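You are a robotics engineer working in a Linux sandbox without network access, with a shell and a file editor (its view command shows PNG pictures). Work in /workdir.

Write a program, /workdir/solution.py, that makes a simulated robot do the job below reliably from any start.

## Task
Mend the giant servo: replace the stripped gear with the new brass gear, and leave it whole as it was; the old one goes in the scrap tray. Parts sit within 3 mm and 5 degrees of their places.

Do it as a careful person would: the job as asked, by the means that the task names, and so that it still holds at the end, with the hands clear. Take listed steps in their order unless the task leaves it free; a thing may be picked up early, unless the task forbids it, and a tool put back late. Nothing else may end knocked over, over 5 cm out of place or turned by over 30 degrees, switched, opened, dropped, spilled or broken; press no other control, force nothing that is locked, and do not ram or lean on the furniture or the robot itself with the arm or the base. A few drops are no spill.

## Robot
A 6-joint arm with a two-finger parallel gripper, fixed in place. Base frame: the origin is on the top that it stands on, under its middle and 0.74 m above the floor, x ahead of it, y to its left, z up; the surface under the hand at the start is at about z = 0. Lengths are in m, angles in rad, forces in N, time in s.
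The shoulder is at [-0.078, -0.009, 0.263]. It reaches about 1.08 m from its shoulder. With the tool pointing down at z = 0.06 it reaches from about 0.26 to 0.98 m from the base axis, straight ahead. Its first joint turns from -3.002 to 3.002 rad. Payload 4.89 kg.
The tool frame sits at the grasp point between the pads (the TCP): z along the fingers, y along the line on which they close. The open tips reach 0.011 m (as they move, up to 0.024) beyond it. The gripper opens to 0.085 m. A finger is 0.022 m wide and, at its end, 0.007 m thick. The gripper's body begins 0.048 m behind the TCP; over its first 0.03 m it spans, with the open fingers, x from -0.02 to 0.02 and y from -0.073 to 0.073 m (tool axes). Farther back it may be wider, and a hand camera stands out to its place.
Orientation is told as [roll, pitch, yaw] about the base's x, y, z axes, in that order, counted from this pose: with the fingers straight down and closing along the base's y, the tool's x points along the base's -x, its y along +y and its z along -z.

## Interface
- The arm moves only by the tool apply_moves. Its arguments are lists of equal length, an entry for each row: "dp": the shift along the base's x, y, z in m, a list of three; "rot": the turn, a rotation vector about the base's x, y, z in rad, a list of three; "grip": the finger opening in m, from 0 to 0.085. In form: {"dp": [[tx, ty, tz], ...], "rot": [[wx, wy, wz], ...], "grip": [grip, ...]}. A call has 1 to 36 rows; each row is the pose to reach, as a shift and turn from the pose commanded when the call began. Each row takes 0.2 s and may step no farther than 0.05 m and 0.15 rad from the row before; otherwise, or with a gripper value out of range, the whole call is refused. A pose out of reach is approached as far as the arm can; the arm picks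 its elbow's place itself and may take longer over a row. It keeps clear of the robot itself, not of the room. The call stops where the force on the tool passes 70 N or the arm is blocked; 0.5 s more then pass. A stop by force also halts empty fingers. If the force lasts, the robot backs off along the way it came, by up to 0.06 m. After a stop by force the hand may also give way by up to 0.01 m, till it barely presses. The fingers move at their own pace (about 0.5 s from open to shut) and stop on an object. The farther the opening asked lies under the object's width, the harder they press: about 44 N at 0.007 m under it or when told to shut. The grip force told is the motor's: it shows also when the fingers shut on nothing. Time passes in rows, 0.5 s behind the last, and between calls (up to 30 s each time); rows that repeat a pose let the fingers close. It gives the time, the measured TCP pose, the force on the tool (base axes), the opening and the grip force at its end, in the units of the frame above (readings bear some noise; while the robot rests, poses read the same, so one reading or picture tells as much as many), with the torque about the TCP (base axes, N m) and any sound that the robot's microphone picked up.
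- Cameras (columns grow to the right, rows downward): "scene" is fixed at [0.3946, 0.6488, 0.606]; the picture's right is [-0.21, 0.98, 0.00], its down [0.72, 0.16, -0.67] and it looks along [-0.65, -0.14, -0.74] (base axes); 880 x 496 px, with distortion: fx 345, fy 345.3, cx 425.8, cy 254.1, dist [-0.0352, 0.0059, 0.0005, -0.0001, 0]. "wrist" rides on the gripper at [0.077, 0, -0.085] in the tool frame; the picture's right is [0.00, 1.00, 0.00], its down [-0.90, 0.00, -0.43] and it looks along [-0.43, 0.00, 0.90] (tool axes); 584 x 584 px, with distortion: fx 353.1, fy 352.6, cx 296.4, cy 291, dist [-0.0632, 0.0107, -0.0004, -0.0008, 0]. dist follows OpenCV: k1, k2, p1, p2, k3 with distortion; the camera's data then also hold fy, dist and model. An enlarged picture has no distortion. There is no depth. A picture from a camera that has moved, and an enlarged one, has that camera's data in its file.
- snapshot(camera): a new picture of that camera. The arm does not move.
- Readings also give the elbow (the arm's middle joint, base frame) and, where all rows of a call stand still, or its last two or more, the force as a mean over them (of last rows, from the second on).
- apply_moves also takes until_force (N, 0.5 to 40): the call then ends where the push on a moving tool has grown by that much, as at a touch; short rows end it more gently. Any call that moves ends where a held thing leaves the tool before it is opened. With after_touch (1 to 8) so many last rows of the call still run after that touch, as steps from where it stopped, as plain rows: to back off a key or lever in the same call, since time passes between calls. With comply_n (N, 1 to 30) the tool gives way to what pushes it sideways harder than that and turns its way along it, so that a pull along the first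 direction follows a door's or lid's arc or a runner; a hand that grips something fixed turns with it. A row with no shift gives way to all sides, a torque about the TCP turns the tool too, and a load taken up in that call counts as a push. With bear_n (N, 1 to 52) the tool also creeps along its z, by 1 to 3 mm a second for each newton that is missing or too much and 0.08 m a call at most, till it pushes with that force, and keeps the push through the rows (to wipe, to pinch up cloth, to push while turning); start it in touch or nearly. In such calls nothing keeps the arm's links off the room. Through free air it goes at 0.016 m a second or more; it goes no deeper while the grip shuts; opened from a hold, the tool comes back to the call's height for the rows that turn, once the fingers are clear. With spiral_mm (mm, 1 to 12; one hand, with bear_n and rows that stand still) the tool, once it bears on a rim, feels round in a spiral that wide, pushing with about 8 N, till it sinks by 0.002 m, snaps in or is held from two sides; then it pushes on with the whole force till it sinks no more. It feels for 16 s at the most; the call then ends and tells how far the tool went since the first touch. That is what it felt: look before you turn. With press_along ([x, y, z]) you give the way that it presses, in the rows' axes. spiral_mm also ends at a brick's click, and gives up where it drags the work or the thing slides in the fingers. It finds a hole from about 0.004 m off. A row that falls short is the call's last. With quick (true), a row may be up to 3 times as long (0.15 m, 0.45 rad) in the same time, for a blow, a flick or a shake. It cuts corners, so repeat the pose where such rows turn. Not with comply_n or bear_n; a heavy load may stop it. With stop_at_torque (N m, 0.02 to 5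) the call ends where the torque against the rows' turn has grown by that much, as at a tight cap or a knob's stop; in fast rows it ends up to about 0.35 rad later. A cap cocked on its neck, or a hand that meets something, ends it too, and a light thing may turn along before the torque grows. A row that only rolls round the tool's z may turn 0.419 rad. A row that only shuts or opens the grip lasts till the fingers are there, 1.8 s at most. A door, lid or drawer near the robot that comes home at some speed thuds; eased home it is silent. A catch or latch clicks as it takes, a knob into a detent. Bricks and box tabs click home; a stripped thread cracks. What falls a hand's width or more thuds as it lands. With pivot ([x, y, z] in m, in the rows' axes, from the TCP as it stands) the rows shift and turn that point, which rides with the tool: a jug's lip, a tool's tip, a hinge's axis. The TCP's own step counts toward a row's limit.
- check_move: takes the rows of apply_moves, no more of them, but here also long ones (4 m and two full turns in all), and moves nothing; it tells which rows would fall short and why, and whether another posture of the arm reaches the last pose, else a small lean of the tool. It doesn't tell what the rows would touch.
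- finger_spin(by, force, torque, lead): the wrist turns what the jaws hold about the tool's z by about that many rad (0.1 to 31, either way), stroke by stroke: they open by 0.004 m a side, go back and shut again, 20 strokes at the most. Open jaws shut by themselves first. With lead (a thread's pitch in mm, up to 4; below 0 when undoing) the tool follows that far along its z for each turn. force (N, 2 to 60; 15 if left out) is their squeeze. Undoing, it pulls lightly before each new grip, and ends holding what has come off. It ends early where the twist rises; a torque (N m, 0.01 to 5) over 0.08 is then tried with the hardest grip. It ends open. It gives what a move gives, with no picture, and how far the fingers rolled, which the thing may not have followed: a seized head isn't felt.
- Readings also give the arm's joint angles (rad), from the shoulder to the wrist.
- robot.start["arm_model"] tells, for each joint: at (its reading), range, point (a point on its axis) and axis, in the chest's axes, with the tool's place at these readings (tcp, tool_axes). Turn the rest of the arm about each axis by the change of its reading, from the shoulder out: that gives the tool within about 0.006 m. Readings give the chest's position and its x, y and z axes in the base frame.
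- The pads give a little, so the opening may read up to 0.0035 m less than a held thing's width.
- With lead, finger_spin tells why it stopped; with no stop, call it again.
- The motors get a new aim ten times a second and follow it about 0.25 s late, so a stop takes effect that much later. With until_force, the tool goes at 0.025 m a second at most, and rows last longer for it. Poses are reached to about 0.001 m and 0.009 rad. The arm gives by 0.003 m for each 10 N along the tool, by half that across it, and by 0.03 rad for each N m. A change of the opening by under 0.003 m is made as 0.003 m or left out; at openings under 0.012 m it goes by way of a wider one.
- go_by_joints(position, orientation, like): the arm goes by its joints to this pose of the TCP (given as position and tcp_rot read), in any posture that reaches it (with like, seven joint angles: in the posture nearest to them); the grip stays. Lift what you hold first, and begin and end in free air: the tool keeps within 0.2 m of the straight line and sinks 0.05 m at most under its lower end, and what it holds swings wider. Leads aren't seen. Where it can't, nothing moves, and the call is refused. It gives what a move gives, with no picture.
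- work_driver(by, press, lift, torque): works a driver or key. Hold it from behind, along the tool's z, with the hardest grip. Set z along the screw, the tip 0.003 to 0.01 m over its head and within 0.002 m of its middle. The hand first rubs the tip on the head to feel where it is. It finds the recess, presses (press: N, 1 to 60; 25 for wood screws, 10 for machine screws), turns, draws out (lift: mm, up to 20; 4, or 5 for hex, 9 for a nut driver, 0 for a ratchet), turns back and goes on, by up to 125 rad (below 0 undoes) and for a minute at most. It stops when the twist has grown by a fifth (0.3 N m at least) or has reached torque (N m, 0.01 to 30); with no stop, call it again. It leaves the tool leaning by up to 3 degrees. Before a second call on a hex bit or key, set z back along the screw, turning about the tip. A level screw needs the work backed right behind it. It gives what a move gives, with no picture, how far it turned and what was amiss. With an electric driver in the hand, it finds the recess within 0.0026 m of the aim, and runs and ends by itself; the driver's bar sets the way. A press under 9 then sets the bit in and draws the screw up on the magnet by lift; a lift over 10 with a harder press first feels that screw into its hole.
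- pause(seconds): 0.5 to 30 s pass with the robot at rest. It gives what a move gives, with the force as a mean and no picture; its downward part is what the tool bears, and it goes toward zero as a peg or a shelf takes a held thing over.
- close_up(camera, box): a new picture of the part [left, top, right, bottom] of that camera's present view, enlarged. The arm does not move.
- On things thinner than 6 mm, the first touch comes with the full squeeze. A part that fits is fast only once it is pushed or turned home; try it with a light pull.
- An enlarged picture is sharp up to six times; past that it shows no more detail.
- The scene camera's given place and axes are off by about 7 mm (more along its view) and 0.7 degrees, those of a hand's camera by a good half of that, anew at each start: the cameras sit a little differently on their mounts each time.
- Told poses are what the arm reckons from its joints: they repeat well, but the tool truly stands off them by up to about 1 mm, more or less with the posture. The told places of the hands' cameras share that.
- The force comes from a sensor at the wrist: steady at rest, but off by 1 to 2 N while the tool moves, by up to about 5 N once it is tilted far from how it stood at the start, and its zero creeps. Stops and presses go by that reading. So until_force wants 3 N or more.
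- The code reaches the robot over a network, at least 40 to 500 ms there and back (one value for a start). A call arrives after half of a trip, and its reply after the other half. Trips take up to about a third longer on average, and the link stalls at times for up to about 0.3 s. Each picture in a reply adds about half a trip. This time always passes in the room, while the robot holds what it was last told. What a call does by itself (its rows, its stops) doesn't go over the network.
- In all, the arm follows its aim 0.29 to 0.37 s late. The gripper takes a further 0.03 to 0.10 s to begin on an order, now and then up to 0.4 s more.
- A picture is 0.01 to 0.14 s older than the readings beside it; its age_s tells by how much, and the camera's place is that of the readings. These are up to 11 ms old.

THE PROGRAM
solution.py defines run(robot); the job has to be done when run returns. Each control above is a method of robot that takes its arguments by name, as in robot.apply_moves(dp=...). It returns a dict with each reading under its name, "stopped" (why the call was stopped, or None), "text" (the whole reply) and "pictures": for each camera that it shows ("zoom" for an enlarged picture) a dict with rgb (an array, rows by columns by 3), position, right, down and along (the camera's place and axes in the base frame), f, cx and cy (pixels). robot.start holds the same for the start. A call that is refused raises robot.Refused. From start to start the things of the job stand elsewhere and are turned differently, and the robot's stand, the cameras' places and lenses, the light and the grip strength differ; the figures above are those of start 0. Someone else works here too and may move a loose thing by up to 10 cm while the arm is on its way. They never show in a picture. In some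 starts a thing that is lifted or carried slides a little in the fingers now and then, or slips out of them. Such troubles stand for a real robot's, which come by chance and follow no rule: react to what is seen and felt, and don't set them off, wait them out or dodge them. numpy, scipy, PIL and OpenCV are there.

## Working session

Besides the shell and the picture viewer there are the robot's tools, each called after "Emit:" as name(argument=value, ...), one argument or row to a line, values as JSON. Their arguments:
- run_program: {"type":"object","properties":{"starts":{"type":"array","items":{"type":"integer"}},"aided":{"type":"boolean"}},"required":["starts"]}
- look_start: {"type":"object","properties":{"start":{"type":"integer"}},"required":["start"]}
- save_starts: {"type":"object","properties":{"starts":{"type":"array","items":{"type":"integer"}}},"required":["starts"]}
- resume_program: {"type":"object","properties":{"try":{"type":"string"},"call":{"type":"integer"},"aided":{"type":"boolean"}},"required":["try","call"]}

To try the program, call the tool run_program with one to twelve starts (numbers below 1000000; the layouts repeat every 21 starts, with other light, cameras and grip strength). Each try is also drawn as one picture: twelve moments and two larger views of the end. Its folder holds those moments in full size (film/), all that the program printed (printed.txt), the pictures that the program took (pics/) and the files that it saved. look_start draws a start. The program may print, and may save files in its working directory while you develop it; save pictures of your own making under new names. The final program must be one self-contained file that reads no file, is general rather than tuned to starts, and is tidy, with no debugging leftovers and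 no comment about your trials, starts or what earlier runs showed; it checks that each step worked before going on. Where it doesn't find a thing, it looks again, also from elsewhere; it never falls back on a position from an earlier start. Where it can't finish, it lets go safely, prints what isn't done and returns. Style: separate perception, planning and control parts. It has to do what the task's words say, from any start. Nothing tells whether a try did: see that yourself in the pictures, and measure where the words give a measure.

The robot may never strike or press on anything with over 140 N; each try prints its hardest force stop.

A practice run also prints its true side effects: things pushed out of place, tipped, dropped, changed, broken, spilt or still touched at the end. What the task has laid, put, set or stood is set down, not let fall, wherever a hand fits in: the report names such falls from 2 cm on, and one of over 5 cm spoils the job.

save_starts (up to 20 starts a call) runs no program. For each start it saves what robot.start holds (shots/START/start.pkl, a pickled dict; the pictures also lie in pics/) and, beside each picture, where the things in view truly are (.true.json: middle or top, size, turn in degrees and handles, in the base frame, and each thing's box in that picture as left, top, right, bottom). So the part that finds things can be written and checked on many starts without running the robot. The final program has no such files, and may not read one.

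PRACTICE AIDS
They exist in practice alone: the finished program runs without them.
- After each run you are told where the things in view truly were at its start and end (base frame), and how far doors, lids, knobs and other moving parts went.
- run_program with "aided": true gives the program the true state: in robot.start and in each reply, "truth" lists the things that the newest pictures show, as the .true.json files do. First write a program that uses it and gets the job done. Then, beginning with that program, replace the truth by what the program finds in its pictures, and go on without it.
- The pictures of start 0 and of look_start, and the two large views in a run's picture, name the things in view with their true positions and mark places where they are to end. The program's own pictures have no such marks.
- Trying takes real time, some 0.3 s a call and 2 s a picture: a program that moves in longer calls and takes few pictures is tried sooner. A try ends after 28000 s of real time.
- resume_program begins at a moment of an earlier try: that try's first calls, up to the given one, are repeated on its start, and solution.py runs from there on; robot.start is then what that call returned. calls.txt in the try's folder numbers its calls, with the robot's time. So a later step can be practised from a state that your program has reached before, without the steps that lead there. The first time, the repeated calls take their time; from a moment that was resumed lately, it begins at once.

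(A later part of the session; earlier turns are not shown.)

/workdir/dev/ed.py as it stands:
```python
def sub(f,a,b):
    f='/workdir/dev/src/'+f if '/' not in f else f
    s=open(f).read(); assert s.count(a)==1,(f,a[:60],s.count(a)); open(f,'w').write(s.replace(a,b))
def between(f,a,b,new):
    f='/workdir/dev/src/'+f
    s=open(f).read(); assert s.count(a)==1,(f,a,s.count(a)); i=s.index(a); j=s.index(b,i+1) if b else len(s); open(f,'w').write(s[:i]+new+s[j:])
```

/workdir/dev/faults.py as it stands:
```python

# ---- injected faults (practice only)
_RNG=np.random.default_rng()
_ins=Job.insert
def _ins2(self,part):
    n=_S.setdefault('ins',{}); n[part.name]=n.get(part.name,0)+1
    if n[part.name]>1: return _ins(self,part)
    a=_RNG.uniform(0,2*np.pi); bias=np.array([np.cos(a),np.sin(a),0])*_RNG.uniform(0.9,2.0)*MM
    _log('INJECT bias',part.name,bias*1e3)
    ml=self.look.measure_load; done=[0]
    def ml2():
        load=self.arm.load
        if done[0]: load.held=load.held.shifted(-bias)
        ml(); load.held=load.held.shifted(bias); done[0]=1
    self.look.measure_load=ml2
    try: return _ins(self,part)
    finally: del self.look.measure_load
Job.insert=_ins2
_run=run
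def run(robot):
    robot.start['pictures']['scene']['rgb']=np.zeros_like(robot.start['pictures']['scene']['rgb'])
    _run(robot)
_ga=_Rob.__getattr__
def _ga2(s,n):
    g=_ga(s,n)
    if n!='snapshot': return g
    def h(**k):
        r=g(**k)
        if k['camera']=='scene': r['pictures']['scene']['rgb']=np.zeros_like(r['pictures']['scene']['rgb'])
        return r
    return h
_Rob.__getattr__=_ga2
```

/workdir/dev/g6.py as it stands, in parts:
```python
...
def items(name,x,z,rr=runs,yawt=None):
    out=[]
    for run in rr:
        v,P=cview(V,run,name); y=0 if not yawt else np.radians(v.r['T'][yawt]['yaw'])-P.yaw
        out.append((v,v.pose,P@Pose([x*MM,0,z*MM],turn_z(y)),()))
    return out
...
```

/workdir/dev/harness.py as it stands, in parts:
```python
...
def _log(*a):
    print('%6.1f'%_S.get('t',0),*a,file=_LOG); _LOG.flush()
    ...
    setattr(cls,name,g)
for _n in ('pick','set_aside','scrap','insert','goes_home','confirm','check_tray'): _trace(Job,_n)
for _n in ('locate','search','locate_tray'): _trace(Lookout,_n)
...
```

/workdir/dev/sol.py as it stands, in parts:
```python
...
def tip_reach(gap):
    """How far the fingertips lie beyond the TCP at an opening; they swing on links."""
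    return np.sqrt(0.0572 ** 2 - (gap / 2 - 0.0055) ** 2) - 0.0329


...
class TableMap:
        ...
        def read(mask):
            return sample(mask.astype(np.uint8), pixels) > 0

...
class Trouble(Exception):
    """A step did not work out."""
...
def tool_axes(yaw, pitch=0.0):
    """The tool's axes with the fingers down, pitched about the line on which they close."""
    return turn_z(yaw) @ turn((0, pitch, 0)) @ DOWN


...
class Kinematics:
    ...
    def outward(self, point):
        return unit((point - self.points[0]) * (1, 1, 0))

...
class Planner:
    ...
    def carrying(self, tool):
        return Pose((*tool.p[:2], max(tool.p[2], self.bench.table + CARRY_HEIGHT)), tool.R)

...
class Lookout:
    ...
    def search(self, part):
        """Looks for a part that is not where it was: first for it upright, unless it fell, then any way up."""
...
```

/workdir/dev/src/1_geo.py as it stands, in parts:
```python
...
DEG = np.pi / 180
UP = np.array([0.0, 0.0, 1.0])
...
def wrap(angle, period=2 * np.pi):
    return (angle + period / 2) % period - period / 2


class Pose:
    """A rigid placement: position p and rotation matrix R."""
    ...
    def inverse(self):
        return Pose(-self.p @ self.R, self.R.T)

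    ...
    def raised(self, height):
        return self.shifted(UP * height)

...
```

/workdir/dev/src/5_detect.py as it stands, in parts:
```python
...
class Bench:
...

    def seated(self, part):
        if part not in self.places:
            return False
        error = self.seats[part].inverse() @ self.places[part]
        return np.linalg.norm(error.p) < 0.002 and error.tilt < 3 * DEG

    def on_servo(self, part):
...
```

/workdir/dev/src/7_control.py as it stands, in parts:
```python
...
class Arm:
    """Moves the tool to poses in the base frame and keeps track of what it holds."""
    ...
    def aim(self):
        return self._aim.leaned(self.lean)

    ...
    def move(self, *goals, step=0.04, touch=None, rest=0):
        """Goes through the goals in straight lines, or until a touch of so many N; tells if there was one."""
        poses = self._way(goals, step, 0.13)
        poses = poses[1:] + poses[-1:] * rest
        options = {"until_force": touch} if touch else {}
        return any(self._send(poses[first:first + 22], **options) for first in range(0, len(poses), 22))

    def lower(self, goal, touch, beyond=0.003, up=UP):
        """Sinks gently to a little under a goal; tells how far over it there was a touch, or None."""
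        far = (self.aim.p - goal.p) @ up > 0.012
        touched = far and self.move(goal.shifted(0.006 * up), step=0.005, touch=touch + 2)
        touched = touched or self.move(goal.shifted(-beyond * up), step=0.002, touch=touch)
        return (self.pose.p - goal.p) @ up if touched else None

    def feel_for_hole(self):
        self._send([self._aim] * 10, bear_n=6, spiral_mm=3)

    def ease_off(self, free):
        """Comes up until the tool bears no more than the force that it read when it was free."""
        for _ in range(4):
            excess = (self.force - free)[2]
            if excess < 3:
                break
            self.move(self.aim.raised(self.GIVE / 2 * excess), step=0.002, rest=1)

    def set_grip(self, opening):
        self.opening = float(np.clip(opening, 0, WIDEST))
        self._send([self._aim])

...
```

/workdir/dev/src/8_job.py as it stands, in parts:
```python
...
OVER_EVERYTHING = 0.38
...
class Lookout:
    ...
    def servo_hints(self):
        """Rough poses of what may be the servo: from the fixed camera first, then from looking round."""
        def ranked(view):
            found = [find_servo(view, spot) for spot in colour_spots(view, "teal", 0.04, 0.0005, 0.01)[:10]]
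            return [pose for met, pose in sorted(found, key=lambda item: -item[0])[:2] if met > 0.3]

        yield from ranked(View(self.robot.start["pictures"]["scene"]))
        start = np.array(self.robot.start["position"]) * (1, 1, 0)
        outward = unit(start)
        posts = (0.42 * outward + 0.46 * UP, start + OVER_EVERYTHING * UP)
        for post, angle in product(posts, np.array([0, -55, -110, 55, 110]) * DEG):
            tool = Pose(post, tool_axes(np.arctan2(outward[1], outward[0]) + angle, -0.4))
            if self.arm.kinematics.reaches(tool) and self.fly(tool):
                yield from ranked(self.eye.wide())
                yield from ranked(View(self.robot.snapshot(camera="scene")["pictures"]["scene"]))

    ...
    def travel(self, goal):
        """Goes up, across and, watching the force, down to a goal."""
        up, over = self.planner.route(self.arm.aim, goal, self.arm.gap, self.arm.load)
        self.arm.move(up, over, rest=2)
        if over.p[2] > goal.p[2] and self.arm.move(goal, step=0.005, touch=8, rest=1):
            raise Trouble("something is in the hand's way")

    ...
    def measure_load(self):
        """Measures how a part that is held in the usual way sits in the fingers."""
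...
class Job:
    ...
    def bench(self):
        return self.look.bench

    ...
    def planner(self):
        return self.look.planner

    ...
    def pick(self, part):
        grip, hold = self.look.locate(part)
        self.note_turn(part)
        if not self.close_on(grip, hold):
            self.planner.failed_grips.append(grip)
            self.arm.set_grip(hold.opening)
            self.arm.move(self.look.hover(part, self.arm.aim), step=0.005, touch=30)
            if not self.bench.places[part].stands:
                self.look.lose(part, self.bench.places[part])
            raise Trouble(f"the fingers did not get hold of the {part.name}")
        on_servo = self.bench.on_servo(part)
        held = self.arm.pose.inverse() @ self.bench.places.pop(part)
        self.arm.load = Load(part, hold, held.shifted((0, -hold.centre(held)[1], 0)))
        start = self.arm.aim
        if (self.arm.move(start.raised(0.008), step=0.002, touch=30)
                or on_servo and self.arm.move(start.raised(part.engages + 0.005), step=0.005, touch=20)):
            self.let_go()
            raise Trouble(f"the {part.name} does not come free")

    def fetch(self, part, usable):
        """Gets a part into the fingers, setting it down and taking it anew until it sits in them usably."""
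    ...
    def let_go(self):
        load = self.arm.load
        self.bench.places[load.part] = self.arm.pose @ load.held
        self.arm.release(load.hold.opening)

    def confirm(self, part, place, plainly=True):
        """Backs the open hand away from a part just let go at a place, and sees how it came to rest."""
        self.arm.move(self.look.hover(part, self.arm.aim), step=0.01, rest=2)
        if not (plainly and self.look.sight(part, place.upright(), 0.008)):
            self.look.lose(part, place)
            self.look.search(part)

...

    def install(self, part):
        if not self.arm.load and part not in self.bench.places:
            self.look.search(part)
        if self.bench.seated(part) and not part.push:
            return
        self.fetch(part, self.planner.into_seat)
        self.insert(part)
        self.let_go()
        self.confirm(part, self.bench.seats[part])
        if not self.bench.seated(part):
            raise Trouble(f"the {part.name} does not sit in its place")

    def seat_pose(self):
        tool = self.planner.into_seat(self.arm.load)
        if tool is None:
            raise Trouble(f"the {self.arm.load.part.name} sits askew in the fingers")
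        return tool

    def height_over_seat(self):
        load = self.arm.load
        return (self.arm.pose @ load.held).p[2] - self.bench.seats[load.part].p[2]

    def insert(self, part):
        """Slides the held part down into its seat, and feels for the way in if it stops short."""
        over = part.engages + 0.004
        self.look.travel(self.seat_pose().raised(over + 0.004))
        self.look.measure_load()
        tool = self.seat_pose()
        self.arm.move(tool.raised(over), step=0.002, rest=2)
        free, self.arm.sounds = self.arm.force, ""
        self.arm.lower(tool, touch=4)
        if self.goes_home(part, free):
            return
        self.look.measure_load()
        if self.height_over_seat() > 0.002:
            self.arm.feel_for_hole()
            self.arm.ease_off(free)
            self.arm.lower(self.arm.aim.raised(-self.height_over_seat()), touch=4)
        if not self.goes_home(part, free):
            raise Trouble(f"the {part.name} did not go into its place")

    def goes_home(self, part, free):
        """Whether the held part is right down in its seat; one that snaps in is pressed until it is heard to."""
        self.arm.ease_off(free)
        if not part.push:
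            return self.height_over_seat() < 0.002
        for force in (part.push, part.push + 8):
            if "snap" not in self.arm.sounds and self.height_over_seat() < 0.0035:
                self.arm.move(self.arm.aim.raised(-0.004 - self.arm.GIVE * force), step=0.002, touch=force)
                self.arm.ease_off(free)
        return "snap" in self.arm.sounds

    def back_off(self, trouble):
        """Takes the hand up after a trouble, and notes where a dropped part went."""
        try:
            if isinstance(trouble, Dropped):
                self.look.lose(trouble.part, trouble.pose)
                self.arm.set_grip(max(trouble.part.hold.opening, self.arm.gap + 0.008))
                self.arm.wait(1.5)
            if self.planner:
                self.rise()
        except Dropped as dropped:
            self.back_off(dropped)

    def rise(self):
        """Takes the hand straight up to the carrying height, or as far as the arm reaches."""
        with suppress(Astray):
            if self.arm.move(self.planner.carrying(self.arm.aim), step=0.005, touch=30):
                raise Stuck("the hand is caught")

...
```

```bash
cd /workdir; f(){ sed 's/  */ /g' | sed "s/stopped in row \([0-9]*\): the force on[^']*/row \1/; s/\"joints allow[^\"]*\", //" | cut -c1-230 | grep -v route; }; for s in 7 9; do echo == $s; grep -A60 'INJECT bias gear cover' runs/026_start$s/log.txt | f | awk '/choose_spot/{exit} {print}' | tail -32; done; head -16 runs/026_start16/log.txt | f
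```

```text
== 7
 287.1 INJECT bias gear cover [ 0.72 -1.46 0. ]
 287.1 > insert gear cover
 290.1 mv 11 [237.89 4.74 98.37] {} p [0.6929, -0.5702, 0.0752] F [-0.4, 0.1, -0.3] gap 0.0381 []
 291.8 mv 5 [ 0. 0. -16.61] {'until_force': 8} p [0.6926, -0.5703, 0.0587] F [-0.7, 0.1, -0.1] gap 0.0381 []
 291.8 held 51 gear cover met 0.83 shift [ 0.06 -0.1 0.04] turn 0.2 tilt 0.1 err [-0.33 -0.29 0.08] yaw 0.2 tilt 0.1/0 0.4s
 294.1 mv 5 [ 1.49 -0.8 -3.97] {} p [0.6944, -0.5713, 0.0547] F [-0.9, -0.1, -0.3] gap 0.0381 []
 296.0 mv 6 [ 0. 0. -28.] {'until_force': 6} p [0.6945, -0.5714, 0.0267] F [-0.9, 0.1, 0.2] gap 0.0381 []
 297.5 mv 5 [ 0. 0. -9.] {'until_force': 4} p [0.6943, -0.5715, 0.0243] F [-0.7, 0.3, 1.3] gap 0.0381 ['row 4']
 297.5 > goes_home gear cover
 297.5 = height_over_seat 3.4 lat [ 0.17 -0.04 3.39] 0.0s
 300.1 mv 12 [ 0. 0. -22.6] {'until_force': 31} p [0.6948, -0.5719, 0.024] F [-1.4, 0.2, 3.2] gap 0.0381 ['row 11']
 301.3 mv 2 [0. 0. 1.05] {} p [0.6938, -0.5719, 0.0242] F [0.1, -0.4, 0.8] gap 0.0381 []
 301.3 = height_over_seat 3.3 lat [ 0.49 -0.57 3.3 ] 0.0s
 304.8 mv 14 [ 0. 0. -27.4] {'until_force': 39} p [0.6935, -0.5733, 0.0133] F [-12.2, 6.5, 30.7] gap 0.0381 []
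 304.8 SHORT time_s: 304.8 ; position: [0.6935, -0.5733, 0.0133] ; tcp_rot: [-0.018, 0.002, -1.573] ; force: [-12.2, 6.5, 30.7] ; torque: [0.15, 0.4, -0.11] ; finger_gap: 0.0381 ; grip_force: 29.9 ; joint angles: [-0.888, 1.182, 0
 306.8 mv 6 [0. 0. 9.3] {} p [0.6932, -0.5732, 0.0133] F [-6.3, 0.0, 12.5] gap 0.0381 []
 308.1 mv 3 [0. 0. 3.84] {} p [0.6932, -0.5733, 0.0134] F [-3.9, -2.7, 6.2] gap 0.0381 []
 309.2 mv 2 [0. 0. 1.95] {} p [0.6931, -0.5733, 0.0134] F [-3.0, -3.7, 3.3] gap 0.0381 []
 310.4 mv 2 [0. 0. 1.08] {} p [0.6931, -0.5733, 0.0134] F [-2.2, -4.2, 0.9] gap 0.0381 []
 310.4 held 52 gear cover met 0.81 shift [ 1.88 -0.1 -9.22] turn 0.1 tilt 2.6 err [ 0.28 0.23 -0.01] yaw 0.2 tilt 2.7/3 1.1s
 310.4 = height_over_seat 1.7 lat [ 0.07 -1.37 1.72] 0.0s
 310.4 > goes_home gear cover
 310.4 = height_over_seat 1.7 lat [ 0.07 -1.37 1.72] 0.0s
 314.2 mv 12 [ 0. 0. -22.6] {'until_force': 31} p [0.6932, -0.5732, 0.0133] F [0.1, -3.1, 1.3] gap 0.0381 ['row 10']
 314.2 = height_over_seat 1.6 lat [ 0.03 -1.31 1.61] 0.0s
 317.3 mv 14 [ 0. 0. -27.4] {'until_force': 39} p [0.6932, -0.5735, 0.0122] F [2.3, -2.8, 2.7] gap 0.0376 ['row 13']
 318.5 mv 2 [0. 0. 0.9] {} p [0.6931, -0.5735, 0.0122] F [-2.9, -4.0, -0.6] gap 0.0381 []
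 318.5 TROUBLE the gear cover did not go into its place [([0.693, -0.57, 0.006], 3)] [ 693.1 -573.5 12.2]
 320.0 mv 13 [ 0. 0. 62.39] {'until_force': 30} p [0.6931, -0.5734, 0.0123] F [-1.7, -3.3, -3.3] gap 0.0381 ['row 5']
 320.0 > set_aside
== 9
 238.9 INJECT bias gear cover [1.67 1.01 0. ]
 238.9 > insert gear cover
 241.6 mv 10 [ 109.91 -119.84 98.33] {} p [0.6938, -0.569, 0.0731] F [0.3, 0.0, -0.2] gap 0.038 []
 243.3 mv 5 [ 0. 0. -15.99] {'until_force': 8} p [0.6942, -0.5696, 0.0577] F [0.3, 0.1, 0.1] gap 0.038 []
 243.3 held 43 gear cover met 0.82 shift [0.04 0.01 0.03] turn 0.4 tilt 0.3 err [0.26 0.09 0.33] yaw 1.1 tilt 0.3/0 0.5s
 245.6 mv 5 [-1.19 -1.72 -3.97] {} p [0.6925, -0.571, 0.0535] F [1.0, -0.3, -0.2] gap 0.038 []
 247.4 mv 6 [ 0. 0. -28.] {'until_force': 6} p [0.6935, -0.5709, 0.0252] F [0.6, 0.0, 0.2] gap 0.038 []
 248.9 mv 5 [ 0. 0. -9.] {'until_force': 4} p [0.6935, -0.5713, 0.0229] F [0.1, -0.6, 1.1] gap 0.038 ['row 5']
 248.9 > goes_home gear cover
 248.9 = height_over_seat 3.2 lat [0.3 0.34 3.23] 0.0s
 251.6 mv 12 [ 0. 0. -22.6] {'until_force': 31} p [0.6939, -0.5714, 0.0227] F [-0.1, -0.2, 3.3] gap 0.038 ['row 11']
 252.7 mv 2 [0. 0. 1.05] {} p [0.6934, -0.5705, 0.0228] F [0.5, -0.9, 0.8] gap 0.038 []
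 252.7 = height_over_seat 3.1 lat [-0.53 0.48 3.14] 0.0s
 256.1 mv 14 [ 0. 0. -27.4] {'until_force': 39} p [0.6942, -0.5732, 0.0133] F [-3.9, 4.1, 32.8] gap 0.038 []
 256.1 SHORT time_s: 256.1 ; position: [0.6942, -0.5732, 0.0133] ; tcp_rot: [0.004, 0.0, -1.573] ; force: [-3.9, 4.1, 32.8] ; torque: [0.18, 0.4, -0.09] ; finger_gap: 0.038 ; grip_force: 29.5 ; joint angles: [-0.894, 1.175, 0.0, 0
 258.0 mv 6 [0. 0. 9.9] {} p [0.6941, -0.5731, 0.0134] F [0.1, 0.7, 13.9] gap 0.038 []
 259.4 mv 4 [0. 0. 4.23] {} p [0.6939, -0.5713, 0.0134] F [0.7, 2.6, 7.7] gap 0.038 []
 260.7 mv 3 [0. 0. 2.37] {} p [0.6937, -0.5709, 0.0135] F [0.9, -0.1, 4.2] gap 0.038 []
 261.8 mv 2 [0. 0. 1.32] {} p [0.6939, -0.5712, 0.0135] F [0.6, -0.3, 2.3] gap 0.038 []
 261.8 held 44 gear cover met 0.78 shift [ 1.2 0.03 -8.87] turn -0.1 tilt 0.1 err [ 0.61 -0.11 0.01] yaw 0.5 tilt 0.3/0 1.1s
 261.8 = height_over_seat 2.7 lat [-1.01 0.97 2.71] 0.0s
 268.8 mv 10 [0. 0. 0.] {'bear_n': 6, 'spiral_mm': 3} p [0.6918, -0.571, 0.0138] F [0.6, -0.3, 0.9] gap 0.038 ['the tool went since the first touch: [-0.0024, 0.0006, 0.0004]', 'stopped in row 10: it sank and bears again, or is he
 268.8 = height_over_seat 3.0 lat [-1.18 -0.99 3.01] 0.0s
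 270.1 mv 4 [ 0. 0. -6.01] {'until_force': 4} p [0.6921, -0.5716, 0.0136] F [0.3, 0.2, 1.5] gap 0.038 ['row 3']
 270.1 > goes_home gear cover
 270.1 = height_over_seat 2.8 lat [-0.54 -0.7 2.81] 0.0s
 272.8 mv 12 [ 0. 0. -22.6] {'until_force': 31} p [0.6933, -0.5709, 0.0129] F [4.0, -0.1, 2.5] gap 0.038 ['row 11']
 272.8 = height_over_seat 2.1 lat [-1.04 0.52 2.09] 0.0s
 275.9 mv 14 [ 0. 0. -27.4] {'until_force': 39} p [0.6937, -0.5714, 0.0115] F [6.2, -2.2, 2.1] gap 0.038 ['row 13']
 275.9 TROUBLE the gear cover did not go into its place [([0.693, -0.57, 0.006], 2)] [ 693.7 -571.4 11.5]
 277.5 mv 13 [ 0. 0. 62.12] {'until_force': 30} p [0.6936, -0.5713, 0.0117] F [5.3, -2.3, -2.7] gap 0.038 ['row 5']
 277.5 > set_aside
 0.9 mv 1 [0. 0. 0.] {} p [-0.0375, -0.5589, 0.2686] F [0.2, -0.1, 0.0] gap 0.0852 []
 0.9 CHECK would fall short: row 4, 5, 6, 7, 8 (row 4: the arm would meet the robot's body; short by 0.015 m and 0.14 rad; another posture of the arm reaches the
 0.9 CHECK would fall short: row 4, 5, 6, 7, 8 (row 4: the arm would meet the robot's body; short by 0.022 m and 0.244 rad; another posture of the arm reaches th
 0.9 CHECK would fall short: row 4, 5, 6, 7, 8 (row 4: the arm would meet the robot's body; short by 0.027 m and 0.332 rad; another posture of the arm reaches th
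 0.9 CHECK would fall short: row 3, 4, 5, 6, 7, 8 (row 3: the arm would meet the robot's body; short by 0.041 m and 0.0 rad; another posture of the arm reaches t
 0.9 CHECK would fall short: row 2, 3, 4, 5, 6, 7, 8 (row 2: the arm would meet the robot's body; short by 0.015 m and 0.0 rad; another posture of the arm reache
 0.9 CHECK would fall short: row 7, 8, 9 (row 7: the arm would meet the robot's body; short by 0.02 m and 0.314 rad; another posture of the arm reaches the last 
 0.9 CHECK would fall short: row 7, 8, 9 (row 7: the arm would meet the robot's body; short by 0.024 m and 0.436 rad; another posture of the arm reaches the last
 0.9 CHECK would fall short: row 6, 7, 8, 9 (row 6: the arm would meet the robot's body; short by 0.007 m and 0.14 rad; another posture of the arm reaches the la
 0.9 CHECK would fall short: row 3, 4, 5, 6, 7, 8, 9 (row 3: the arm would meet the robot's body; short by 0.041 m and 0.0 rad; another posture of the arm reache
 0.9 CHECK would fall short: row 2, 3, 4, 5, 6, 7, 8, 9 (row 2: the arm would meet the robot's body; short by 0.015 m and 0.0 rad; another posture of the arm rea
 6.8 mv 22 [ 5.77 85.71 160.43] {} p [-0.0315, -0.4734, 0.4289] F [0.3, -0.6, 0.0] gap 0.0852 []
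 10.1 mv 13 [ 3.64 54.13 30.97] {} p [-0.0281, -0.419, 0.4599] F [1.1, -0.6, -0.5] gap 0.0852 []
 10.1 CHECK would fall short: row 3, 4, 5, 6, 7, 8, 9 (row 3: the arm would meet the robot's body; short by 0.0 m and 0.349 rad; another posture of the arm reache
 10.1 CHECK would fall short: row 3, 4, 5, 6, 7, 8, 9 (row 3: the arm would meet the robot's body; short by 0.0 m and 0.349 rad; another posture of the arm reache
 10.1 CHECK would fall short: row 3, 4, 5, 6, 7, 8, 9 (row 3: the arm would meet the robot's body; short by 0.0 m and 0.349 rad; another posture of the arm reache
```

```bash
cd /workdir; grep -ho 'grip_force: [0-9.]*' runs/0*/log.txt | awk '{print int($2)}' | sort -n | uniq -c | tr '\n' ';'; echo; python3 - <<'E'
import glob,re,collections,numpy as np
H=collections.defaultdict(list)
for f in sorted(glob.glob('/workdir/runs/0*/log.txt')):
    n=int(f.split('/')[-2][:3])
    if not 14<=n<=24: continue
    L=open(f).read().split('\n'); cur=None
    for l in L:
        m=re.search(r'> insert (.*)',l)
        if m: cur=m.group(1)
        m=re.search(r'height_over_seat (-?[\d.]+)',l)
        if m and cur: H[cur].append(float(m.group(1))); cur=None
for k,v in H.items(): print(k,len(v),np.percentile(v,[0,5,50,95,100]))
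E
grep -v CHECK runs/026_start16/log.txt | sed 's/  */ /g' | cut -c1-120 | head -24; grep CHECK runs/026_start16/log.txt | sed 's/.*(row [0-9]*: //' | cut -c1-30 | sort | uniq -c
```

```text
     59 0;      1 22;      2 23;      6 24;      1 27;      4 28;     10 29;      5 30;      1 33;      2 34;      2 35;      1 39;
brass gear 30 [-1.  -0.9 -0.6 -0.4 -0.3]
output gear 30 [-1.6   -0.9   -0.5   -0.045  7.1  ]
gear cover 29 [0.6  0.9  1.2  1.46 1.9 ]
horn disc 28 [0.4  0.4  0.75 1.   1.3 ]
 0.9 mv 1 [0. 0. 0.] {} p [-0.0375, -0.5589, 0.2686] F [0.2, -0.1, 0.0] gap 0.0852 []
 6.8 mv 22 [ 5.77 85.71 160.43] {} p [-0.0315, -0.4734, 0.4289] F [0.3, -0.6, 0.0] gap 0.0852 []
 10.1 mv 13 [ 3.64 54.13 30.97] {} p [-0.0281, -0.419, 0.4599] F [1.1, -0.6, -0.5] gap 0.0852 []
 14.4 mv 12 [ -9.41 -139.85 -80. ] {} p [-0.0376, -0.5588, 0.3798] F [1.7, -0.1, 0.0] gap 0.0852 []
 17.8 mv 12 [0. 0. 0.] {} p [-0.0374, -0.5593, 0.3799] F [1.1, -0.8, -0.2] gap 0.0852 []
 17.8 TROUBLE the servo is not to be seen [] [ -37.4 -559.3 379.9]
 19.5 mv 1 [0. 0. 0.] {} p [-0.0375, -0.5593, 0.3798] F [1.6, -0.4, 0.0] gap 0.0852 []
 22.0 mv 6 [ 9.41 139.85 80. ] {} p [-0.0284, -0.4193, 0.4593] F [1.3, -0.7, -0.2] gap 0.0852 []
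 26.3 mv 12 [ -9.41 -139.85 -80. ] {} p [-0.0379, -0.5591, 0.3799] F [1.6, -0.7, 0.5] gap 0.0852 []
 29.6 mv 12 [0. 0. 0.] {} p [-0.0379, -0.559, 0.38] F [0.9, -0.5, -0.2] gap 0.0852 []
 29.6 TROUBLE the servo is not to be seen [] [ -37.9 -559. 380. ]
 31.3 mv 1 [0. 0. 0.] {} p [-0.0379, -0.559, 0.3799] F [1.0, -0.3, 0.0] gap 0.0852 []
 33.9 mv 6 [ 9.41 139.85 80. ] {} p [-0.0283, -0.4187, 0.4595] F [0.5, -0.5, -0.1] gap 0.0852 []
 38.2 mv 12 [ -9.41 -139.85 -80. ] {} p [-0.0373, -0.5589, 0.3796] F [1.7, -0.1, 0.4] gap 0.0852 []
 41.5 mv 12 [0. 0. 0.] {} p [-0.0373, -0.5589, 0.38] F [1.1, -0.5, -0.1] gap 0.0852 []
 41.5 TROUBLE the servo is not to be seen [] [ -37.3 -558.9 380. ]
 43.2 mv 1 [0. 0. 0.] {} p [-0.0374, -0.559, 0.3799] F [1.1, -0.8, -0.2] gap 0.0852 []
 45.8 mv 6 [ 9.41 139.85 80. ] {} p [-0.0277, -0.4193, 0.4596] F [1.1, -0.6, -0.7] gap 0.0852 []
 50.0 mv 12 [ -9.41 -139.85 -80. ] {} p [-0.0376, -0.559, 0.3799] F [1.6, 0.2, 0.4] gap 0.0852 []
 53.4 mv 12 [0. 0. 0.] {} p [-0.0376, -0.5593, 0.3803] F [0.7, -0.3, -0.3] gap 0.0852 []
 53.4 TROUBLE the servo is not to be seen [] [ -37.6 -559.3 380.3]
 55.0 mv 1 [0. 0. 0.] {} p [-0.0377, -0.5593, 0.3802] F [0.7, -0.6, -0.2] gap 0.0852 []
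 57.5 mv 6 [ 9.41 139.85 80. ] {} p [-0.0282, -0.4193, 0.4597] F [0.5, -0.3, -0.2] gap 0.0852 []
 61.8 mv 12 [ -9.41 -139.85 -80. ] {} p [-0.0372, -0.5588, 0.3799] F [1.3, -0.3, -0.4] gap 0.0852 []
    245 the arm would meet the robot's
```

```bash
cd /workdir/dev; python3 - <<'E'
from ed import *
sub('8_job.py','''        posts = (0.42 * outward + 0.46 * UP, start + OVER_EVERYTHING * UP)
        for post, angle in product(posts, np.array([0, -55, -110, 55, 110]) * DEG):
            tool = Pose(post, tool_axes(np.arctan2(outward[1], outward[0]) + angle, -0.4))
''','''        posts = (start + OVER_EVERYTHING * UP, 0.42 * outward + 0.46 * UP)
        for post, pitch, angle in product(posts, (0.0, -0.4), np.array([0, -60, -120, 180, 120, 60]) * DEG):
            tool = Pose(post, tool_axes(np.arctan2(outward[1], outward[0]) + angle, pitch))
''')
between('8_job.py','    def install(self, part):','    def seat_pose(self):','''    def install(self, part):
        self.arm.sounds = ""
        if not self.arm.load and part not in self.bench.places:
            self.look.search(part)
        if not self.bench.in_place(part):
            self.fetch(part, self.planner.into_seat)
            self.insert(part)
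            self.let_go()
            self.confirm(part, self.bench.seats[part])
        if part.push and "snap" not in self.arm.sounds and self.bench.seated(part, 0.004):
            self.press_home(part)
        if not self.bench.in_place(part):
            raise Trouble(f"the {part.name} does not sit in its place")

''')
between('8_job.py','    def insert(self, part):','    def back_off(self, trouble):','''    def insert(self, part):
        """Slides the held part down into its seat, feels for the way in if it stops short, and snaps it home."""
        over = part.engages + 0.004
        self.look.travel(self.seat_pose().raised(over + 0.004))
        self.look.measure_load()
        tool = self.seat_pose()
        self.arm.move(tool.raised(over), step=0.002, rest=2)
        free, self.arm.sounds = self.arm.force, ""
        self.arm.lower(tool, touch=4)
        if self.height_over_seat() > 0.002:
            self.look.measure_load()
        if self.height_over_seat() > 0.002:
            self.arm.feel_for_hole()
            self.arm.ease_off(free)
            self.arm.lower(self.arm.aim.raised(-self.height_over_seat()), touch=4)
        self.arm.ease_off(free)
        if self.height_over_seat() > (0.0028 if part.push else 0.002):
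            raise Trouble(f"the {part.name} did not go into its place")
        if part.push:
            self.arm.press(part.push, free)

    def press_home(self, part):
        """Presses with the shut fingertips on a part that lies in its seat but was not heard to snap in."""
        top = self.bench.seats[part]((0, 0, part.height))
        tool = Pose(top + UP * tip_reach(0.0), tool_axes(self.planner.heading))
        self.look.travel(tool.raised(0.025))
        self.arm.set_grip(0.0)
        free = self.arm.force
        self.arm.lower(tool, touch=4)
        self.arm.press(part.push + 8, free)
        self.arm.move(tool.raised(0.025), step=0.01)
        self.arm.set_grip(part.hold.opening)
        self.confirm(part, self.bench.seats[part])

''')
sub('8_job.py','''        with suppress(Astray):
            if self.arm.move(self.planner.carrying(self.arm.aim), step=0.005, touch=30):''','''        with suppress(Astray):
            if self.arm.move(self.planner.carrying(self.arm.aim), step=0.005, touch=None if self.arm.load else 30):''')
sub('8_job.py','start.raised(0.008), step=0.002, touch=30)','start.raised(0.008), step=0.002, touch=40)')
sub('7_control.py','''    def set_grip(self, opening):''','''    def press(self, force, free):
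        """Presses down with a force on what the tool touches, and eases off again."""
        self.move(self.aim.raised(-0.004 - self.GIVE * force), step=0.002, touch=force)
        self.ease_off(free)

    def set_grip(self, opening):''')
sub('5_detect.py','''    def seated(self, part):
        if part not in self.places:
            return False
        error = self.seats[part].inverse() @ self.places[part]
        return np.linalg.norm(error.p) < 0.002 and error.tilt < 3 * DEG
''','''    def seated(self, part, within=0.002):
        if part not in self.places:
            return False
        error = self.seats[part].inverse() @ self.places[part]
        return np.linalg.norm(error.p) < within and error.tilt < 4 * DEG

    def in_place(self, part):
        """Whether a part is seated and, unless teeth set its turn, turned as it was."""
        return self.seated(part) and (
            not part.push or abs(wrap(self.places[part].yaw - self.seats[part].yaw, part.period)) < 4 * DEG)
''')
s=open('harness.py').read().replace("'goes_home'","'press_home'"); open('harness.py','w').write(s)
s=open('faults.py').read()
s+='''
_pr=Arm.press
def _pr2(self,force,free):
    if self.load and _RNG.random()<0.5: _log('INJECT weak press'); force=6
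    _pr(self,force,free)
Arm.press=_pr2
'''
open('faults.py','w').write(s)
E
./build.sh harness.py faults.py; python3 -c "import sol"; grep -n "touch=40" -B3 -A5 src/8_job.py
```

```text
282-        held = self.arm.pose.inverse() @ self.bench.places.pop(part)
283-        self.arm.load = Load(part, hold, held.shifted((0, -hold.centre(held)[1], 0)))
284-        start = self.arm.aim
285:        if (self.arm.move(start.raised(0.008), step=0.002, touch=40)
286-                or on_servo and self.arm.move(start.raised(part.engages + 0.005), step=0.005, touch=20)):
287-            self.let_go()
288-            raise Trouble(f"the {part.name} does not come free")
289-
290-    def fetch(self, part, usable):
```

Emit:
run_program(
  starts=[7,9,16,2,3,4,6,12],
  aided=true,
)

```text
start 7: the program ran to its end; ended at 303 s after 228 calls; force stops 0; side effects: none; picture: runs/027_start7/film.png
truly, at the start (base frame, m): new brass gear middle [0.576, -0.561, -0.054], turned 93.0 degrees; gear cover middle [0.693, -0.57, 0.003], turned -90.0 degrees; horn disc middle [0.693, -0.593, 0.021], turned -90.0 degrees; scrap tray top [0.624, -0.771, -0.056], turned -178.0 degrees
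truly, at the end (base frame, m): gear cover middle [0.693, -0.57, 0.003], turned -90.0 degrees; horn disc middle [0.693, -0.593, 0.021], turned -92.0 degrees; stripped gear middle [0.609, -0.756, -0.05], turned -117.0 degrees; scrap tray top [0.624, -0.771, -0.056], turned -179.0 degrees; scrap tray middle [0.624, -0.771, -0.049], turned -179.0 degrees; servo leaflet middle [0.954, -0.465, 0.073], turned -78.0 degrees; rover aerial middle [0.745, -0.877, -0.016], turned -90.0 degrees; aerial block middle [0.745, -0.877, -0.053], turned -90.0 degrees; rover receiver middle [0.673, -0.883, -0.052], turned -100.0 degrees; rover wheel middle [0.69, -0.955, -0.028], turned 113.0 degrees
The servo is mended and the stripped gear is in the scrap tray.
t 302.9 pics 55 cpu 32

start 9: the program ran to its end; ended at 324 s after 243 calls; force stops 0; side effects: none; picture: runs/027_start9/film.png
truly, at the start (base frame, m): new brass gear middle [0.605, -0.707, -0.054], turned -79.0 degrees; gear cover middle [0.693, -0.57, 0.003], turned -90.0 degrees; horn disc middle [0.693, -0.593, 0.021], turned -90.0 degrees; scrap tray top [0.762, -0.741, -0.056], turned 3.0 degrees
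truly, at the end (base frame, m): gear cover middle [0.693, -0.57, 0.003], turned -90.0 degrees; horn disc middle [0.693, -0.593, 0.021], turned -91.0 degrees; stripped gear middle [0.733, -0.731, -0.05], turned -88.0 degrees; scrap tray top [0.76, -0.741, -0.056], turned 3.0 degrees; scrap tray middle [0.76, -0.741, -0.049], turned 3.0 degrees; servo leaflet middle [0.966, -0.517, 0.073], turned -98.0 degrees; rover aerial middle [0.745, -0.877, -0.016], turned -90.0 degrees; aerial block middle [0.745, -0.877, -0.053], turned -90.0 degrees; rover receiver middle [0.673, -0.883, -0.052], turned -100.0 degrees; rover wheel middle [0.69, -0.955, -0.028], turned 113.0 degrees
The servo is mended and the stripped gear is in the scrap tray.
t 324.3 pics 54 cpu 31

start 16: the program ran to its end; ended at 319 s after 234 calls; force stops 0; side effects: none; picture: runs/027_start16/film.png
truly, at the start (base frame, m): new brass gear middle [0.251, -0.659, 0.006], turned 88.0 degrees; gear cover middle [0.257, -0.479, 0.063], turned -45.0 degrees; horn disc middle [0.273, -0.495, 0.081], turned -45.0 degrees; scrap tray top [0.391, -0.573, 0.004], turned -142.0 degrees
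truly, at the end (base frame, m): gear cover middle [0.257, -0.479, 0.063], turned -45.0 degrees; horn disc middle [0.273, -0.495, 0.081], turned -45.0 degrees; stripped gear middle [0.389, -0.572, 0.01], turned -45.0 degrees; scrap tray top [0.391, -0.573, 0.004], turned -142.0 degrees; scrap tray middle [0.391, -0.573, 0.011], turned -142.0 degrees; servo leaflet middle [0.423, -0.225, 0.133], turned -35.0 degrees; rover aerial middle [0.51, -0.659, 0.044], turned -45.0 degrees; aerial block middle [0.51, -0.659, 0.007], turned -45.0 degrees; rover receiver middle [0.464, -0.714, 0.008], turned -55.0 degrees; rover wheel middle [0.527, -0.753, 0.032], turned 158.0 degrees
The servo is mended and the stripped gear is in the scrap tray.
t 319.4 pics 54 cpu 28

start 2: the program ran to its end; ended at 405 s after 253 calls; force stops 0; side effects: none; picture: runs/027_start2/film.png
truly, at the start (base frame, m): new brass gear middle [0.777, -0.653, -0.054], turned 177.0 degrees; gear cover middle [0.693, -0.57, 0.003], turned -90.0 degrees; horn disc middle [0.693, -0.593, 0.021], turned -90.0 degrees; scrap tray top [0.595, -0.714, -0.056], turned -127.0 degrees
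truly, at the end (base frame, m): gear cover middle [0.693, -0.57, 0.003], turned -90.0 degrees; horn disc middle [0.693, -0.593, 0.021], turned -89.0 degrees; stripped gear middle [0.596, -0.712, -0.05], turned -90.0 degrees; scrap tray top [0.595, -0.714, -0.056], turned -127.0 degrees; scrap tray middle [0.595, -0.714, -0.049], turned -127.0 degrees; servo leaflet middle [0.969, -0.61, 0.073], turned -103.0 degrees; rover aerial middle [0.745, -0.877, -0.016], turned -90.0 degrees; aerial block middle [0.745, -0.877, -0.053], turned -90.0 degrees; rover receiver middle [0.673, -0.883, -0.052], turned -100.0 degrees; rover wheel middle [0.69, -0.955, -0.028], turned 113.0 degrees
The servo is mended and the stripped gear is in the scrap tray.
t 404.9 pics 59 cpu 34

start 3: the program ran to its end; ended at 429 s after 250 calls; force stops 0; side effects: none; picture: runs/027_start3/film.png
truly, at the start (base frame, m): new brass gear middle [0.702, -0.487, -0.054], turned 63.0 degrees; gear cover middle [0.693, -0.57, 0.003], turned -90.0 degrees; horn disc middle [0.693, -0.593, 0.021], turned -90.0 degrees; scrap tray top [0.654, -0.735, -0.056], turned -122.0 degrees
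truly, at the end (base frame, m): gear cover middle [0.693, -0.57, 0.003], turned -90.0 degrees; horn disc middle [0.693, -0.593, 0.021], turned -90.0 degrees; stripped gear middle [0.643, -0.728, -0.05], turned -61.0 degrees; scrap tray top [0.654, -0.735, -0.056], turned -122.0 degrees; scrap tray middle [0.654, -0.735, -0.049], turned -122.0 degrees; servo leaflet middle [1.001, -0.541, 0.073], turned -85.0 degrees; rover aerial middle [0.745, -0.877, -0.016], turned -90.0 degrees; aerial block middle [0.745, -0.877, -0.053], turned -90.0 degrees; rover receiver middle [0.673, -0.883, -0.052], turned -100.0 degrees; rover wheel middle [0.69, -0.955, -0.028], turned 113.0 degrees
The servo is mended and the stripped gear is in the scrap tray.
t 428.7 pics 61 cpu 29

start 4: the program ran to its end; ended at 407 s after 266 calls; force stops 0; side effects: none; picture: runs/027_start4/film.png
truly, at the start (base frame, m): new brass gear middle [0.593, -0.641, -0.054], turned -7.0 degrees; gear cover middle [0.693, -0.57, 0.003], turned -90.0 degrees; horn disc middle [0.693, -0.593, 0.021], turned -90.0 degrees; scrap tray top [0.704, -0.753, -0.056], turned -71.0 degrees
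truly, at the end (base frame, m): gear cover middle [0.693, -0.57, 0.003], turned -90.0 degrees; horn disc middle [0.693, -0.593, 0.021], turned -90.0 degrees; stripped gear middle [0.692, -0.721, -0.05], turned -89.0 degrees; scrap tray top [0.704, -0.753, -0.056], turned -71.0 degrees; scrap tray middle [0.704, -0.753, -0.049], turned -71.0 degrees; servo leaflet middle [0.998, -0.671, 0.073], turned -86.0 degrees; rover aerial middle [0.745, -0.877, -0.016], turned -90.0 degrees; aerial block middle [0.745, -0.877, -0.053], turned -90.0 degrees; rover receiver middle [0.673, -0.883, -0.052], turned -100.0 degrees; rover wheel middle [0.69, -0.955, -0.028], turned 113.0 degrees
The servo is mended and the stripped gear is in the scrap tray.
t 406.7 pics 65 cpu 30

start 6: the program ran to its end; ended at 362 s after 250 calls; force stops 0; side effects: none; picture: runs/027_start6/film.png
truly, at the start (base frame, m): new brass gear middle [0.698, -0.472, -0.054], turned 41.0 degrees; gear cover middle [0.693, -0.57, 0.003], turned -90.0 degrees; horn disc middle [0.693, -0.593, 0.021], turned -90.0 degrees; scrap tray top [0.572, -0.713, -0.056], turned -75.0 degrees
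truly, at the end (base frame, m): gear cover middle [0.693, -0.57, 0.003], turned -90.0 degrees; horn disc middle [0.693, -0.593, 0.021], turned -90.0 degrees; stripped gear middle [0.572, -0.711, -0.05], turned -90.0 degrees; scrap tray top [0.572, -0.713, -0.056], turned -75.0 degrees; servo leaflet middle [0.911, -0.452, 0.073], turned -105.0 degrees; scrap tray middle [0.572, -0.713, -0.049], turned -75.0 degrees; rover aerial middle [0.745, -0.877, -0.016], turned -90.0 degrees; aerial block middle [0.745, -0.877, -0.053], turned -90.0 degrees; rover receiver middle [0.673, -0.883, -0.052], turned -100.0 degrees; rover wheel middle [0.69, -0.955, -0.028], turned 113.0 degrees
The servo is mended and the stripped gear is in the scrap tray.
t 362.1 pics 59 cpu 33

start 12: the program ran to its end; ended at 396 s after 260 calls; force stops 0; side effects: none; picture: runs/027_start12/film.png
truly, at the start (base frame, m): new brass gear middle [0.558, -0.696, -0.054], turned 59.0 degrees; gear cover middle [0.693, -0.57, 0.003], turned -90.0 degrees; horn disc middle [0.693, -0.593, 0.021], turned -90.0 degrees; scrap tray top [0.753, -0.691, -0.056], turned -19.0 degrees
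truly, at the end (base frame, m): gear cover middle [0.693, -0.57, 0.003], turned -90.0 degrees; horn disc middle [0.693, -0.593, 0.021], turned -90.0 degrees; stripped gear middle [0.743, -0.675, -0.05], turned -89.0 degrees; scrap tray top [0.753, -0.691, -0.056], turned -19.0 degrees; scrap tray middle [0.753, -0.691, -0.049], turned -19.0 degrees; servo leaflet middle [0.999, -0.561, 0.073], turned -81.0 degrees; rover aerial middle [0.745, -0.877, -0.016], turned -90.0 degrees; aerial block middle [0.745, -0.877, -0.053], turned -90.0 degrees; rover receiver middle [0.673, -0.883, -0.052], turned -100.0 degrees; rover wheel middle [0.69, -0.955, -0.028], turned 113.0 degrees
Trying again, since the gear cover did not go into its place.
The servo is mended and the stripped gear is in the scrap tray.
t 396.3 pics 61 cpu 34
```

```bash
cd /workdir; f(){ sed 's/  */ /g' | sed "s/stopped in row \([0-9]*\): the force on[^']*/row \1/; s/\"joints allow[^\"]*\", //" | cut -c1-200 | grep -v route; }; grep -h -A8 '> press_home' runs/027_start*/log.txt | grep -e "until_force': [34][09]" | f; echo; grep -A40 'INJECT bias gear cover' runs/027_start12/log.txt | f | sed -n '8,34p'; for s in 3 7; do grep -e into_tray -e 'stripped' runs/027_start$s/log.txt | f | tail -5; done
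```

```text
 344.3 mv 14 [ 0. 0. -27.4] {'until_force': 39} p [0.6926, -0.5699, 0.0377] F [-1.2, -0.4, 4.2] gap 0.0 ['heard: snap', 'row 13']
 280.4 mv 14 [ 0. 0. -27.4] {'until_force': 39} p [0.2566, -0.4788, 0.0981] F [-0.2, 0.6, 2.9] gap 0.0 ['heard: snap', 'row 10']
 375.1 mv 14 [ 0. 0. -27.4] {'until_force': 39} p [0.6941, -0.5704, 0.0374] F [-1.1, 1.3, 3.9] gap 0.0 ['heard: snap', 'row 13']
 344.9 mv 14 [ 0. 0. -27.4] {'until_force': 39} p [0.6926, -0.5706, 0.0372] F [-0.8, 0.9, 2.8] gap 0.0 ['heard: snap', 'row 13']
 394.0 mv 12 [ 0. 0. -22.] {'until_force': 30} p [0.693, -0.5938, 0.049] F [-0.1, 0.4, 1.9] gap 0.0 ['heard: snap', 'row 12']
 350.1 mv 12 [ 0. 0. -22.] {'until_force': 30} p [0.6944, -0.594, 0.0491] F [-1.3, -0.8, 3.5] gap 0.0 ['heard: snap', 'row 12']
 271.7 mv 14 [ 0. 0. -27.4] {'until_force': 39} p [0.6944, -0.5694, 0.0367] F [-0.9, 1.0, 3.6] gap 0.0 ['heard: snap', 'row 12']
 314.1 mv 12 [ 0. 0. -22.] {'until_force': 30} p [0.6953, -0.5928, 0.0488] F [0.4, 0.8, 2.9] gap 0.0 ['heard: snap', 'row 12']

 277.5 mv 5 [ 0. 0. -9.] {'until_force': 4} p [0.6921, -0.5724, 0.0234] F [-0.5, -1.0, 0.7] gap 0.0381 ['row 4']
 277.5 = height_over_seat 3.3 lat [0.68 0.54 3.29] 0.0s
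 277.5 held 49 gear cover met 0.83 shift [-0.01 0.01 -0.01] turn 0.1 tilt 0.2 err [0.28 0.46 0.59] yaw 0.6 tilt 0.2/0 0.3s
 277.5 = height_over_seat 3.3 lat [0.69 0.55 3.29] 0.0s
 295.4 mv 10 [0. 0. 0.] {'bear_n': 6, 'spiral_mm': 3} p [0.6915, -0.5702, 0.0233] F [4.7, 0.7, 5.9] gap 0.0381 ['the tool went since the first touch: [-0.0006, 0.0024, -0.0003]']
 296.6 mv 2 [0. 0. 1.77] {} p [0.6915, -0.5702, 0.0233] F [2.9, 0.6, 4.3] gap 0.0381 []
 297.8 mv 2 [0. 0. 1.29] {} p [0.6914, -0.5701, 0.0235] F [3.1, 0.2, 1.4] gap 0.0381 []
 297.8 = height_over_seat 3.4 lat [-1.34 0.4 3.4 ] 0.0s
 299.2 mv 4 [ 0. 0. -6.4] {'until_force': 4} p [0.6914, -0.5701, 0.0234] F [2.1, -0.4, 1.8] gap 0.0381 ['row 4']
 299.2 = height_over_seat 3.3 lat [-1.31 0.46 3.31] 0.0s
 299.2 TROUBLE the gear cover did not go into its place [([0.692, -0.57, 0.006], 1)] [ 691.4 -570.1 23.4]
 302.2 mv 11 [ 0. 0. 51.43] {} p [0.6894, -0.5711, 0.0742] F [-0.8, -1.4, -0.2] gap 0.0381 []
 302.2 > insert gear cover
 303.6 mv 3 [ 0.13 -1.56 0. ] {} p [0.6899, -0.5729, 0.0742] F [-0.7, -1.4, -0.3] gap 0.0381 []
 305.3 mv 5 [ 0. 0. -16.72] {'until_force': 8} p [0.6901, -0.5729, 0.0576] F [-0.6, -0.9, -0.1] gap 0.0381 []
 305.3 held 50 gear cover met 0.83 shift [-1.27 -1.04 -0.54] turn 0.1 tilt 0.0 err [-0.6 0.4 1.33] yaw 0.6 tilt 0.1/0 0.4s
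 307.7 mv 5 [ 1.04 1.27 -4.54] {} p [0.6904, -0.5715, 0.0534] F [-0.6, -1.0, -0.3] gap 0.0381 []
 309.7 mv 6 [ 0. 0. -28.] {'until_force': 6} p [0.6903, -0.5715, 0.0253] F [-0.4, -1.3, -0.1] gap 0.0381 []
 311.2 mv 5 [ 0. 0. -9.] {'until_force': 4} p [0.6907, -0.5719, 0.0236] F [-1.0, -0.5, 0.7] gap 0.0381 ['row 4']
 311.2 = height_over_seat 4.0 lat [ 1.36 -2.04 4.03] 0.0s
 311.2 held 51 gear cover met 0.79 shift [-0.05 -0.02 0.07] turn -0.0 tilt 0.0 err [-0.57 -0.02 0.26] yaw 0.6 tilt 0.1/0 0.4s
 311.2 = height_over_seat 4.0 lat [ 1.41 -2.05 3.96] 0.0s
 326.3 mv 10 [0. 0. 0.] {'bear_n': 6, 'spiral_mm': 3} p [0.6917, -0.5702, 0.0215] F [1.5, -1.0, 0.7] gap 0.0381 ['the tool went since the first touch: [0.001, 0.0016, -0.0018]', 'stopped in row 10: it
 326.3 = height_over_seat 1.9 lat [-0.31 -0.64 1.87] 0.0s
 327.6 mv 3 [ 0. 0. -4.86] {'until_force': 4} p [0.6918, -0.5704, 0.0215] F [0.1, -1.2, 1.2] gap 0.0381 ['row 3']
 327.6 = height_over_seat 1.9 lat [-0.1 -0.6 1.86] 0.0s
 327.6 INJECT weak press
 190.6 rest 29 stripped gear met 0.63 r 0.008 shift [-0.2 -0.27 -0.57] err [ 0.26 -0.2 -0.92] yaw 0.0 tilt 0.1/0 0.5s
 204.9 held 31 stripped gear met 0.68 shift [0.03 0.07 0.02] turn 0.2 tilt 0.7 err [ 0.76 -0.64 -0.95] yaw 0.2 tilt 5.4/5 0.3s
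 204.9 = into_tray (array([ 0.67, 14.03, 34.9 ]), 29, 5) 0.1s
 224.0 rest 33 stripped gear met 0.79 r 0.045 shift [-12.22 6.54 -1.12] err [ 0.19 0.36 -0.89] yaw 0.3 tilt 0.0/0 0.5s
 423.6 rest 61 stripped gear met 0.79 r 0.045 shift [-11.22 5.49 -1.15] err [ 0.49 -0.04 -0.84] yaw 0.3 tilt 0.0/0 0.6s
 126.0 rest 21 stripped gear met 0.64 r 0.008 shift [ 0.01 -0.48 -0.39] err [ 0.49 0.04 -0.74] yaw 0.2 tilt 0.1/0 0.5s
 137.2 held 23 stripped gear met 0.67 shift [-0.24 0.12 -0.17] turn -0.8 tilt 0.1 err [ 1.09 -0.42 -0.03] yaw -0.6 tilt 9.8/10 0.3s
 137.2 = into_tray (array([-15.29, 13.56, 34.46]), 0, 5) 0.1s
 151.1 rest 25 stripped gear met 0.79 r 0.045 shift [-14.82 12.87 -0.72] err [ 0.12 -0.01 -0.43] yaw 0.6 tilt 0.1/0 0.5s
 299.8 rest 55 stripped gear met 0.77 r 0.045 shift [-14.77 11.9 -0.31] err [ 0.57 0.02 -0.02] yaw 0.6 tilt 0.0/0 0.4s
```

```bash
cd /workdir; cat > /tmp/r.py <<'E'
import re,sys,glob,numpy as np
np.set_printoptions(precision=2,suppress=True,linewidth=200)
allr=[]
for f in sorted(glob.glob('/workdir/runs/021_start*/log.txt')):
    aim=None; out=[]
    for l in open(f):
        m=re.search(r'mv (\d+) \[([^\]]*)\] (\{.*\}) p (\[.*?\]) F (\[.*?\]) gap \S+ (.*)',l)
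        if not m: continue
        dp=np.array(m.group(2).split(),float)[:2]; p=np.array(eval(m.group(4)))[:2]*1e3
        if aim is None: aim=p-dp
        aim=aim+dp
        out.append((p-aim,'stopped' in m.group(6)))
    r=np.array([o[0] for o in out]); 
    print(f.split('/')[-2],len(r),'mean',r.mean(0),'sd',r.std(0),'lag1',np.array([np.corrcoef(r[1:,i],r[:-1,i])[0,1] for i in (0,1)]),'lag5',np.array([np.corrcoef(r[5:,i],r[:-5,i])[0,1] for i in (0,1)]),'blocks',np.array([r[i:i+25].mean(0) for i in range(0,len(r)-10,25)]).ravel())
E
python3 /tmp/r.py
```

```text
021_start107 156 mean [0.11 0.09] sd [0.28 0.24] lag1 [0.64 0.35] lag5 [0.16 0.17] blocks [ 0.17  0.01  0.17  0.26  0.07  0.14  0.16  0.11  0.16 -0.03 -0.13  0.08]
021_start113 139 mean [-0.09 -0.27] sd [0.26 0.25] lag1 [0.48 0.36] lag5 [-0.07 -0.34] blocks [-0.07 -0.32  0.01 -0.18 -0.04 -0.27 -0.24 -0.3  -0.08 -0.26 -0.11 -0.27]
021_start114 135 mean [ 0.07 -0.18] sd [0.29 0.29] lag1 [0.41 0.43] lag5 [0.29 0.17] blocks [ 0.25  0.06  0.11 -0.25 -0.09 -0.24  0.16 -0.12 -0.07 -0.3 ]
021_start115 139 mean [ 0.01 -0.11] sd [0.32 0.27] lag1 [0.52 0.38] lag5 [0.22 0.03] blocks [-0.2  -0.08 -0.13  0.04 -0.08 -0.02  0.14 -0.21  0.16 -0.27  0.34 -0.14]
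021_start116 137 mean [ 0.35 -0.12] sd [0.28 0.27] lag1 [0.41 0.48] lag5 [ 0.06 -0.04] blocks [ 0.09 -0.14  0.34 -0.04  0.49 -0.01  0.41 -0.24  0.39 -0.07  0.43 -0.31]
021_start117 140 mean [ 0.13 -0.12] sd [0.27 0.3 ] lag1 [0.56 0.4 ] lag5 [0.05 0.13] blocks [ 0.23  0.08  0.08 -0.06  0.1  -0.13  0.02 -0.34  0.13 -0.04  0.25 -0.26]
021_start118 140 mean [-0.08 -0.04] sd [0.26 0.24] lag1 [0.47 0.32] lag5 [ 0.21 -0.09] blocks [ 0.02 -0.    0.06 -0.04 -0.1  -0.06 -0.21 -0.1  -0.26  0.01  0.08 -0.06]
021_start119 134 mean [-0.28 -0.35] sd [0.27 0.27] lag1 [0.49 0.53] lag5 [0.12 0.16] blocks [-0.1  -0.18 -0.34 -0.25 -0.28 -0.28 -0.32 -0.44 -0.35 -0.51]
```

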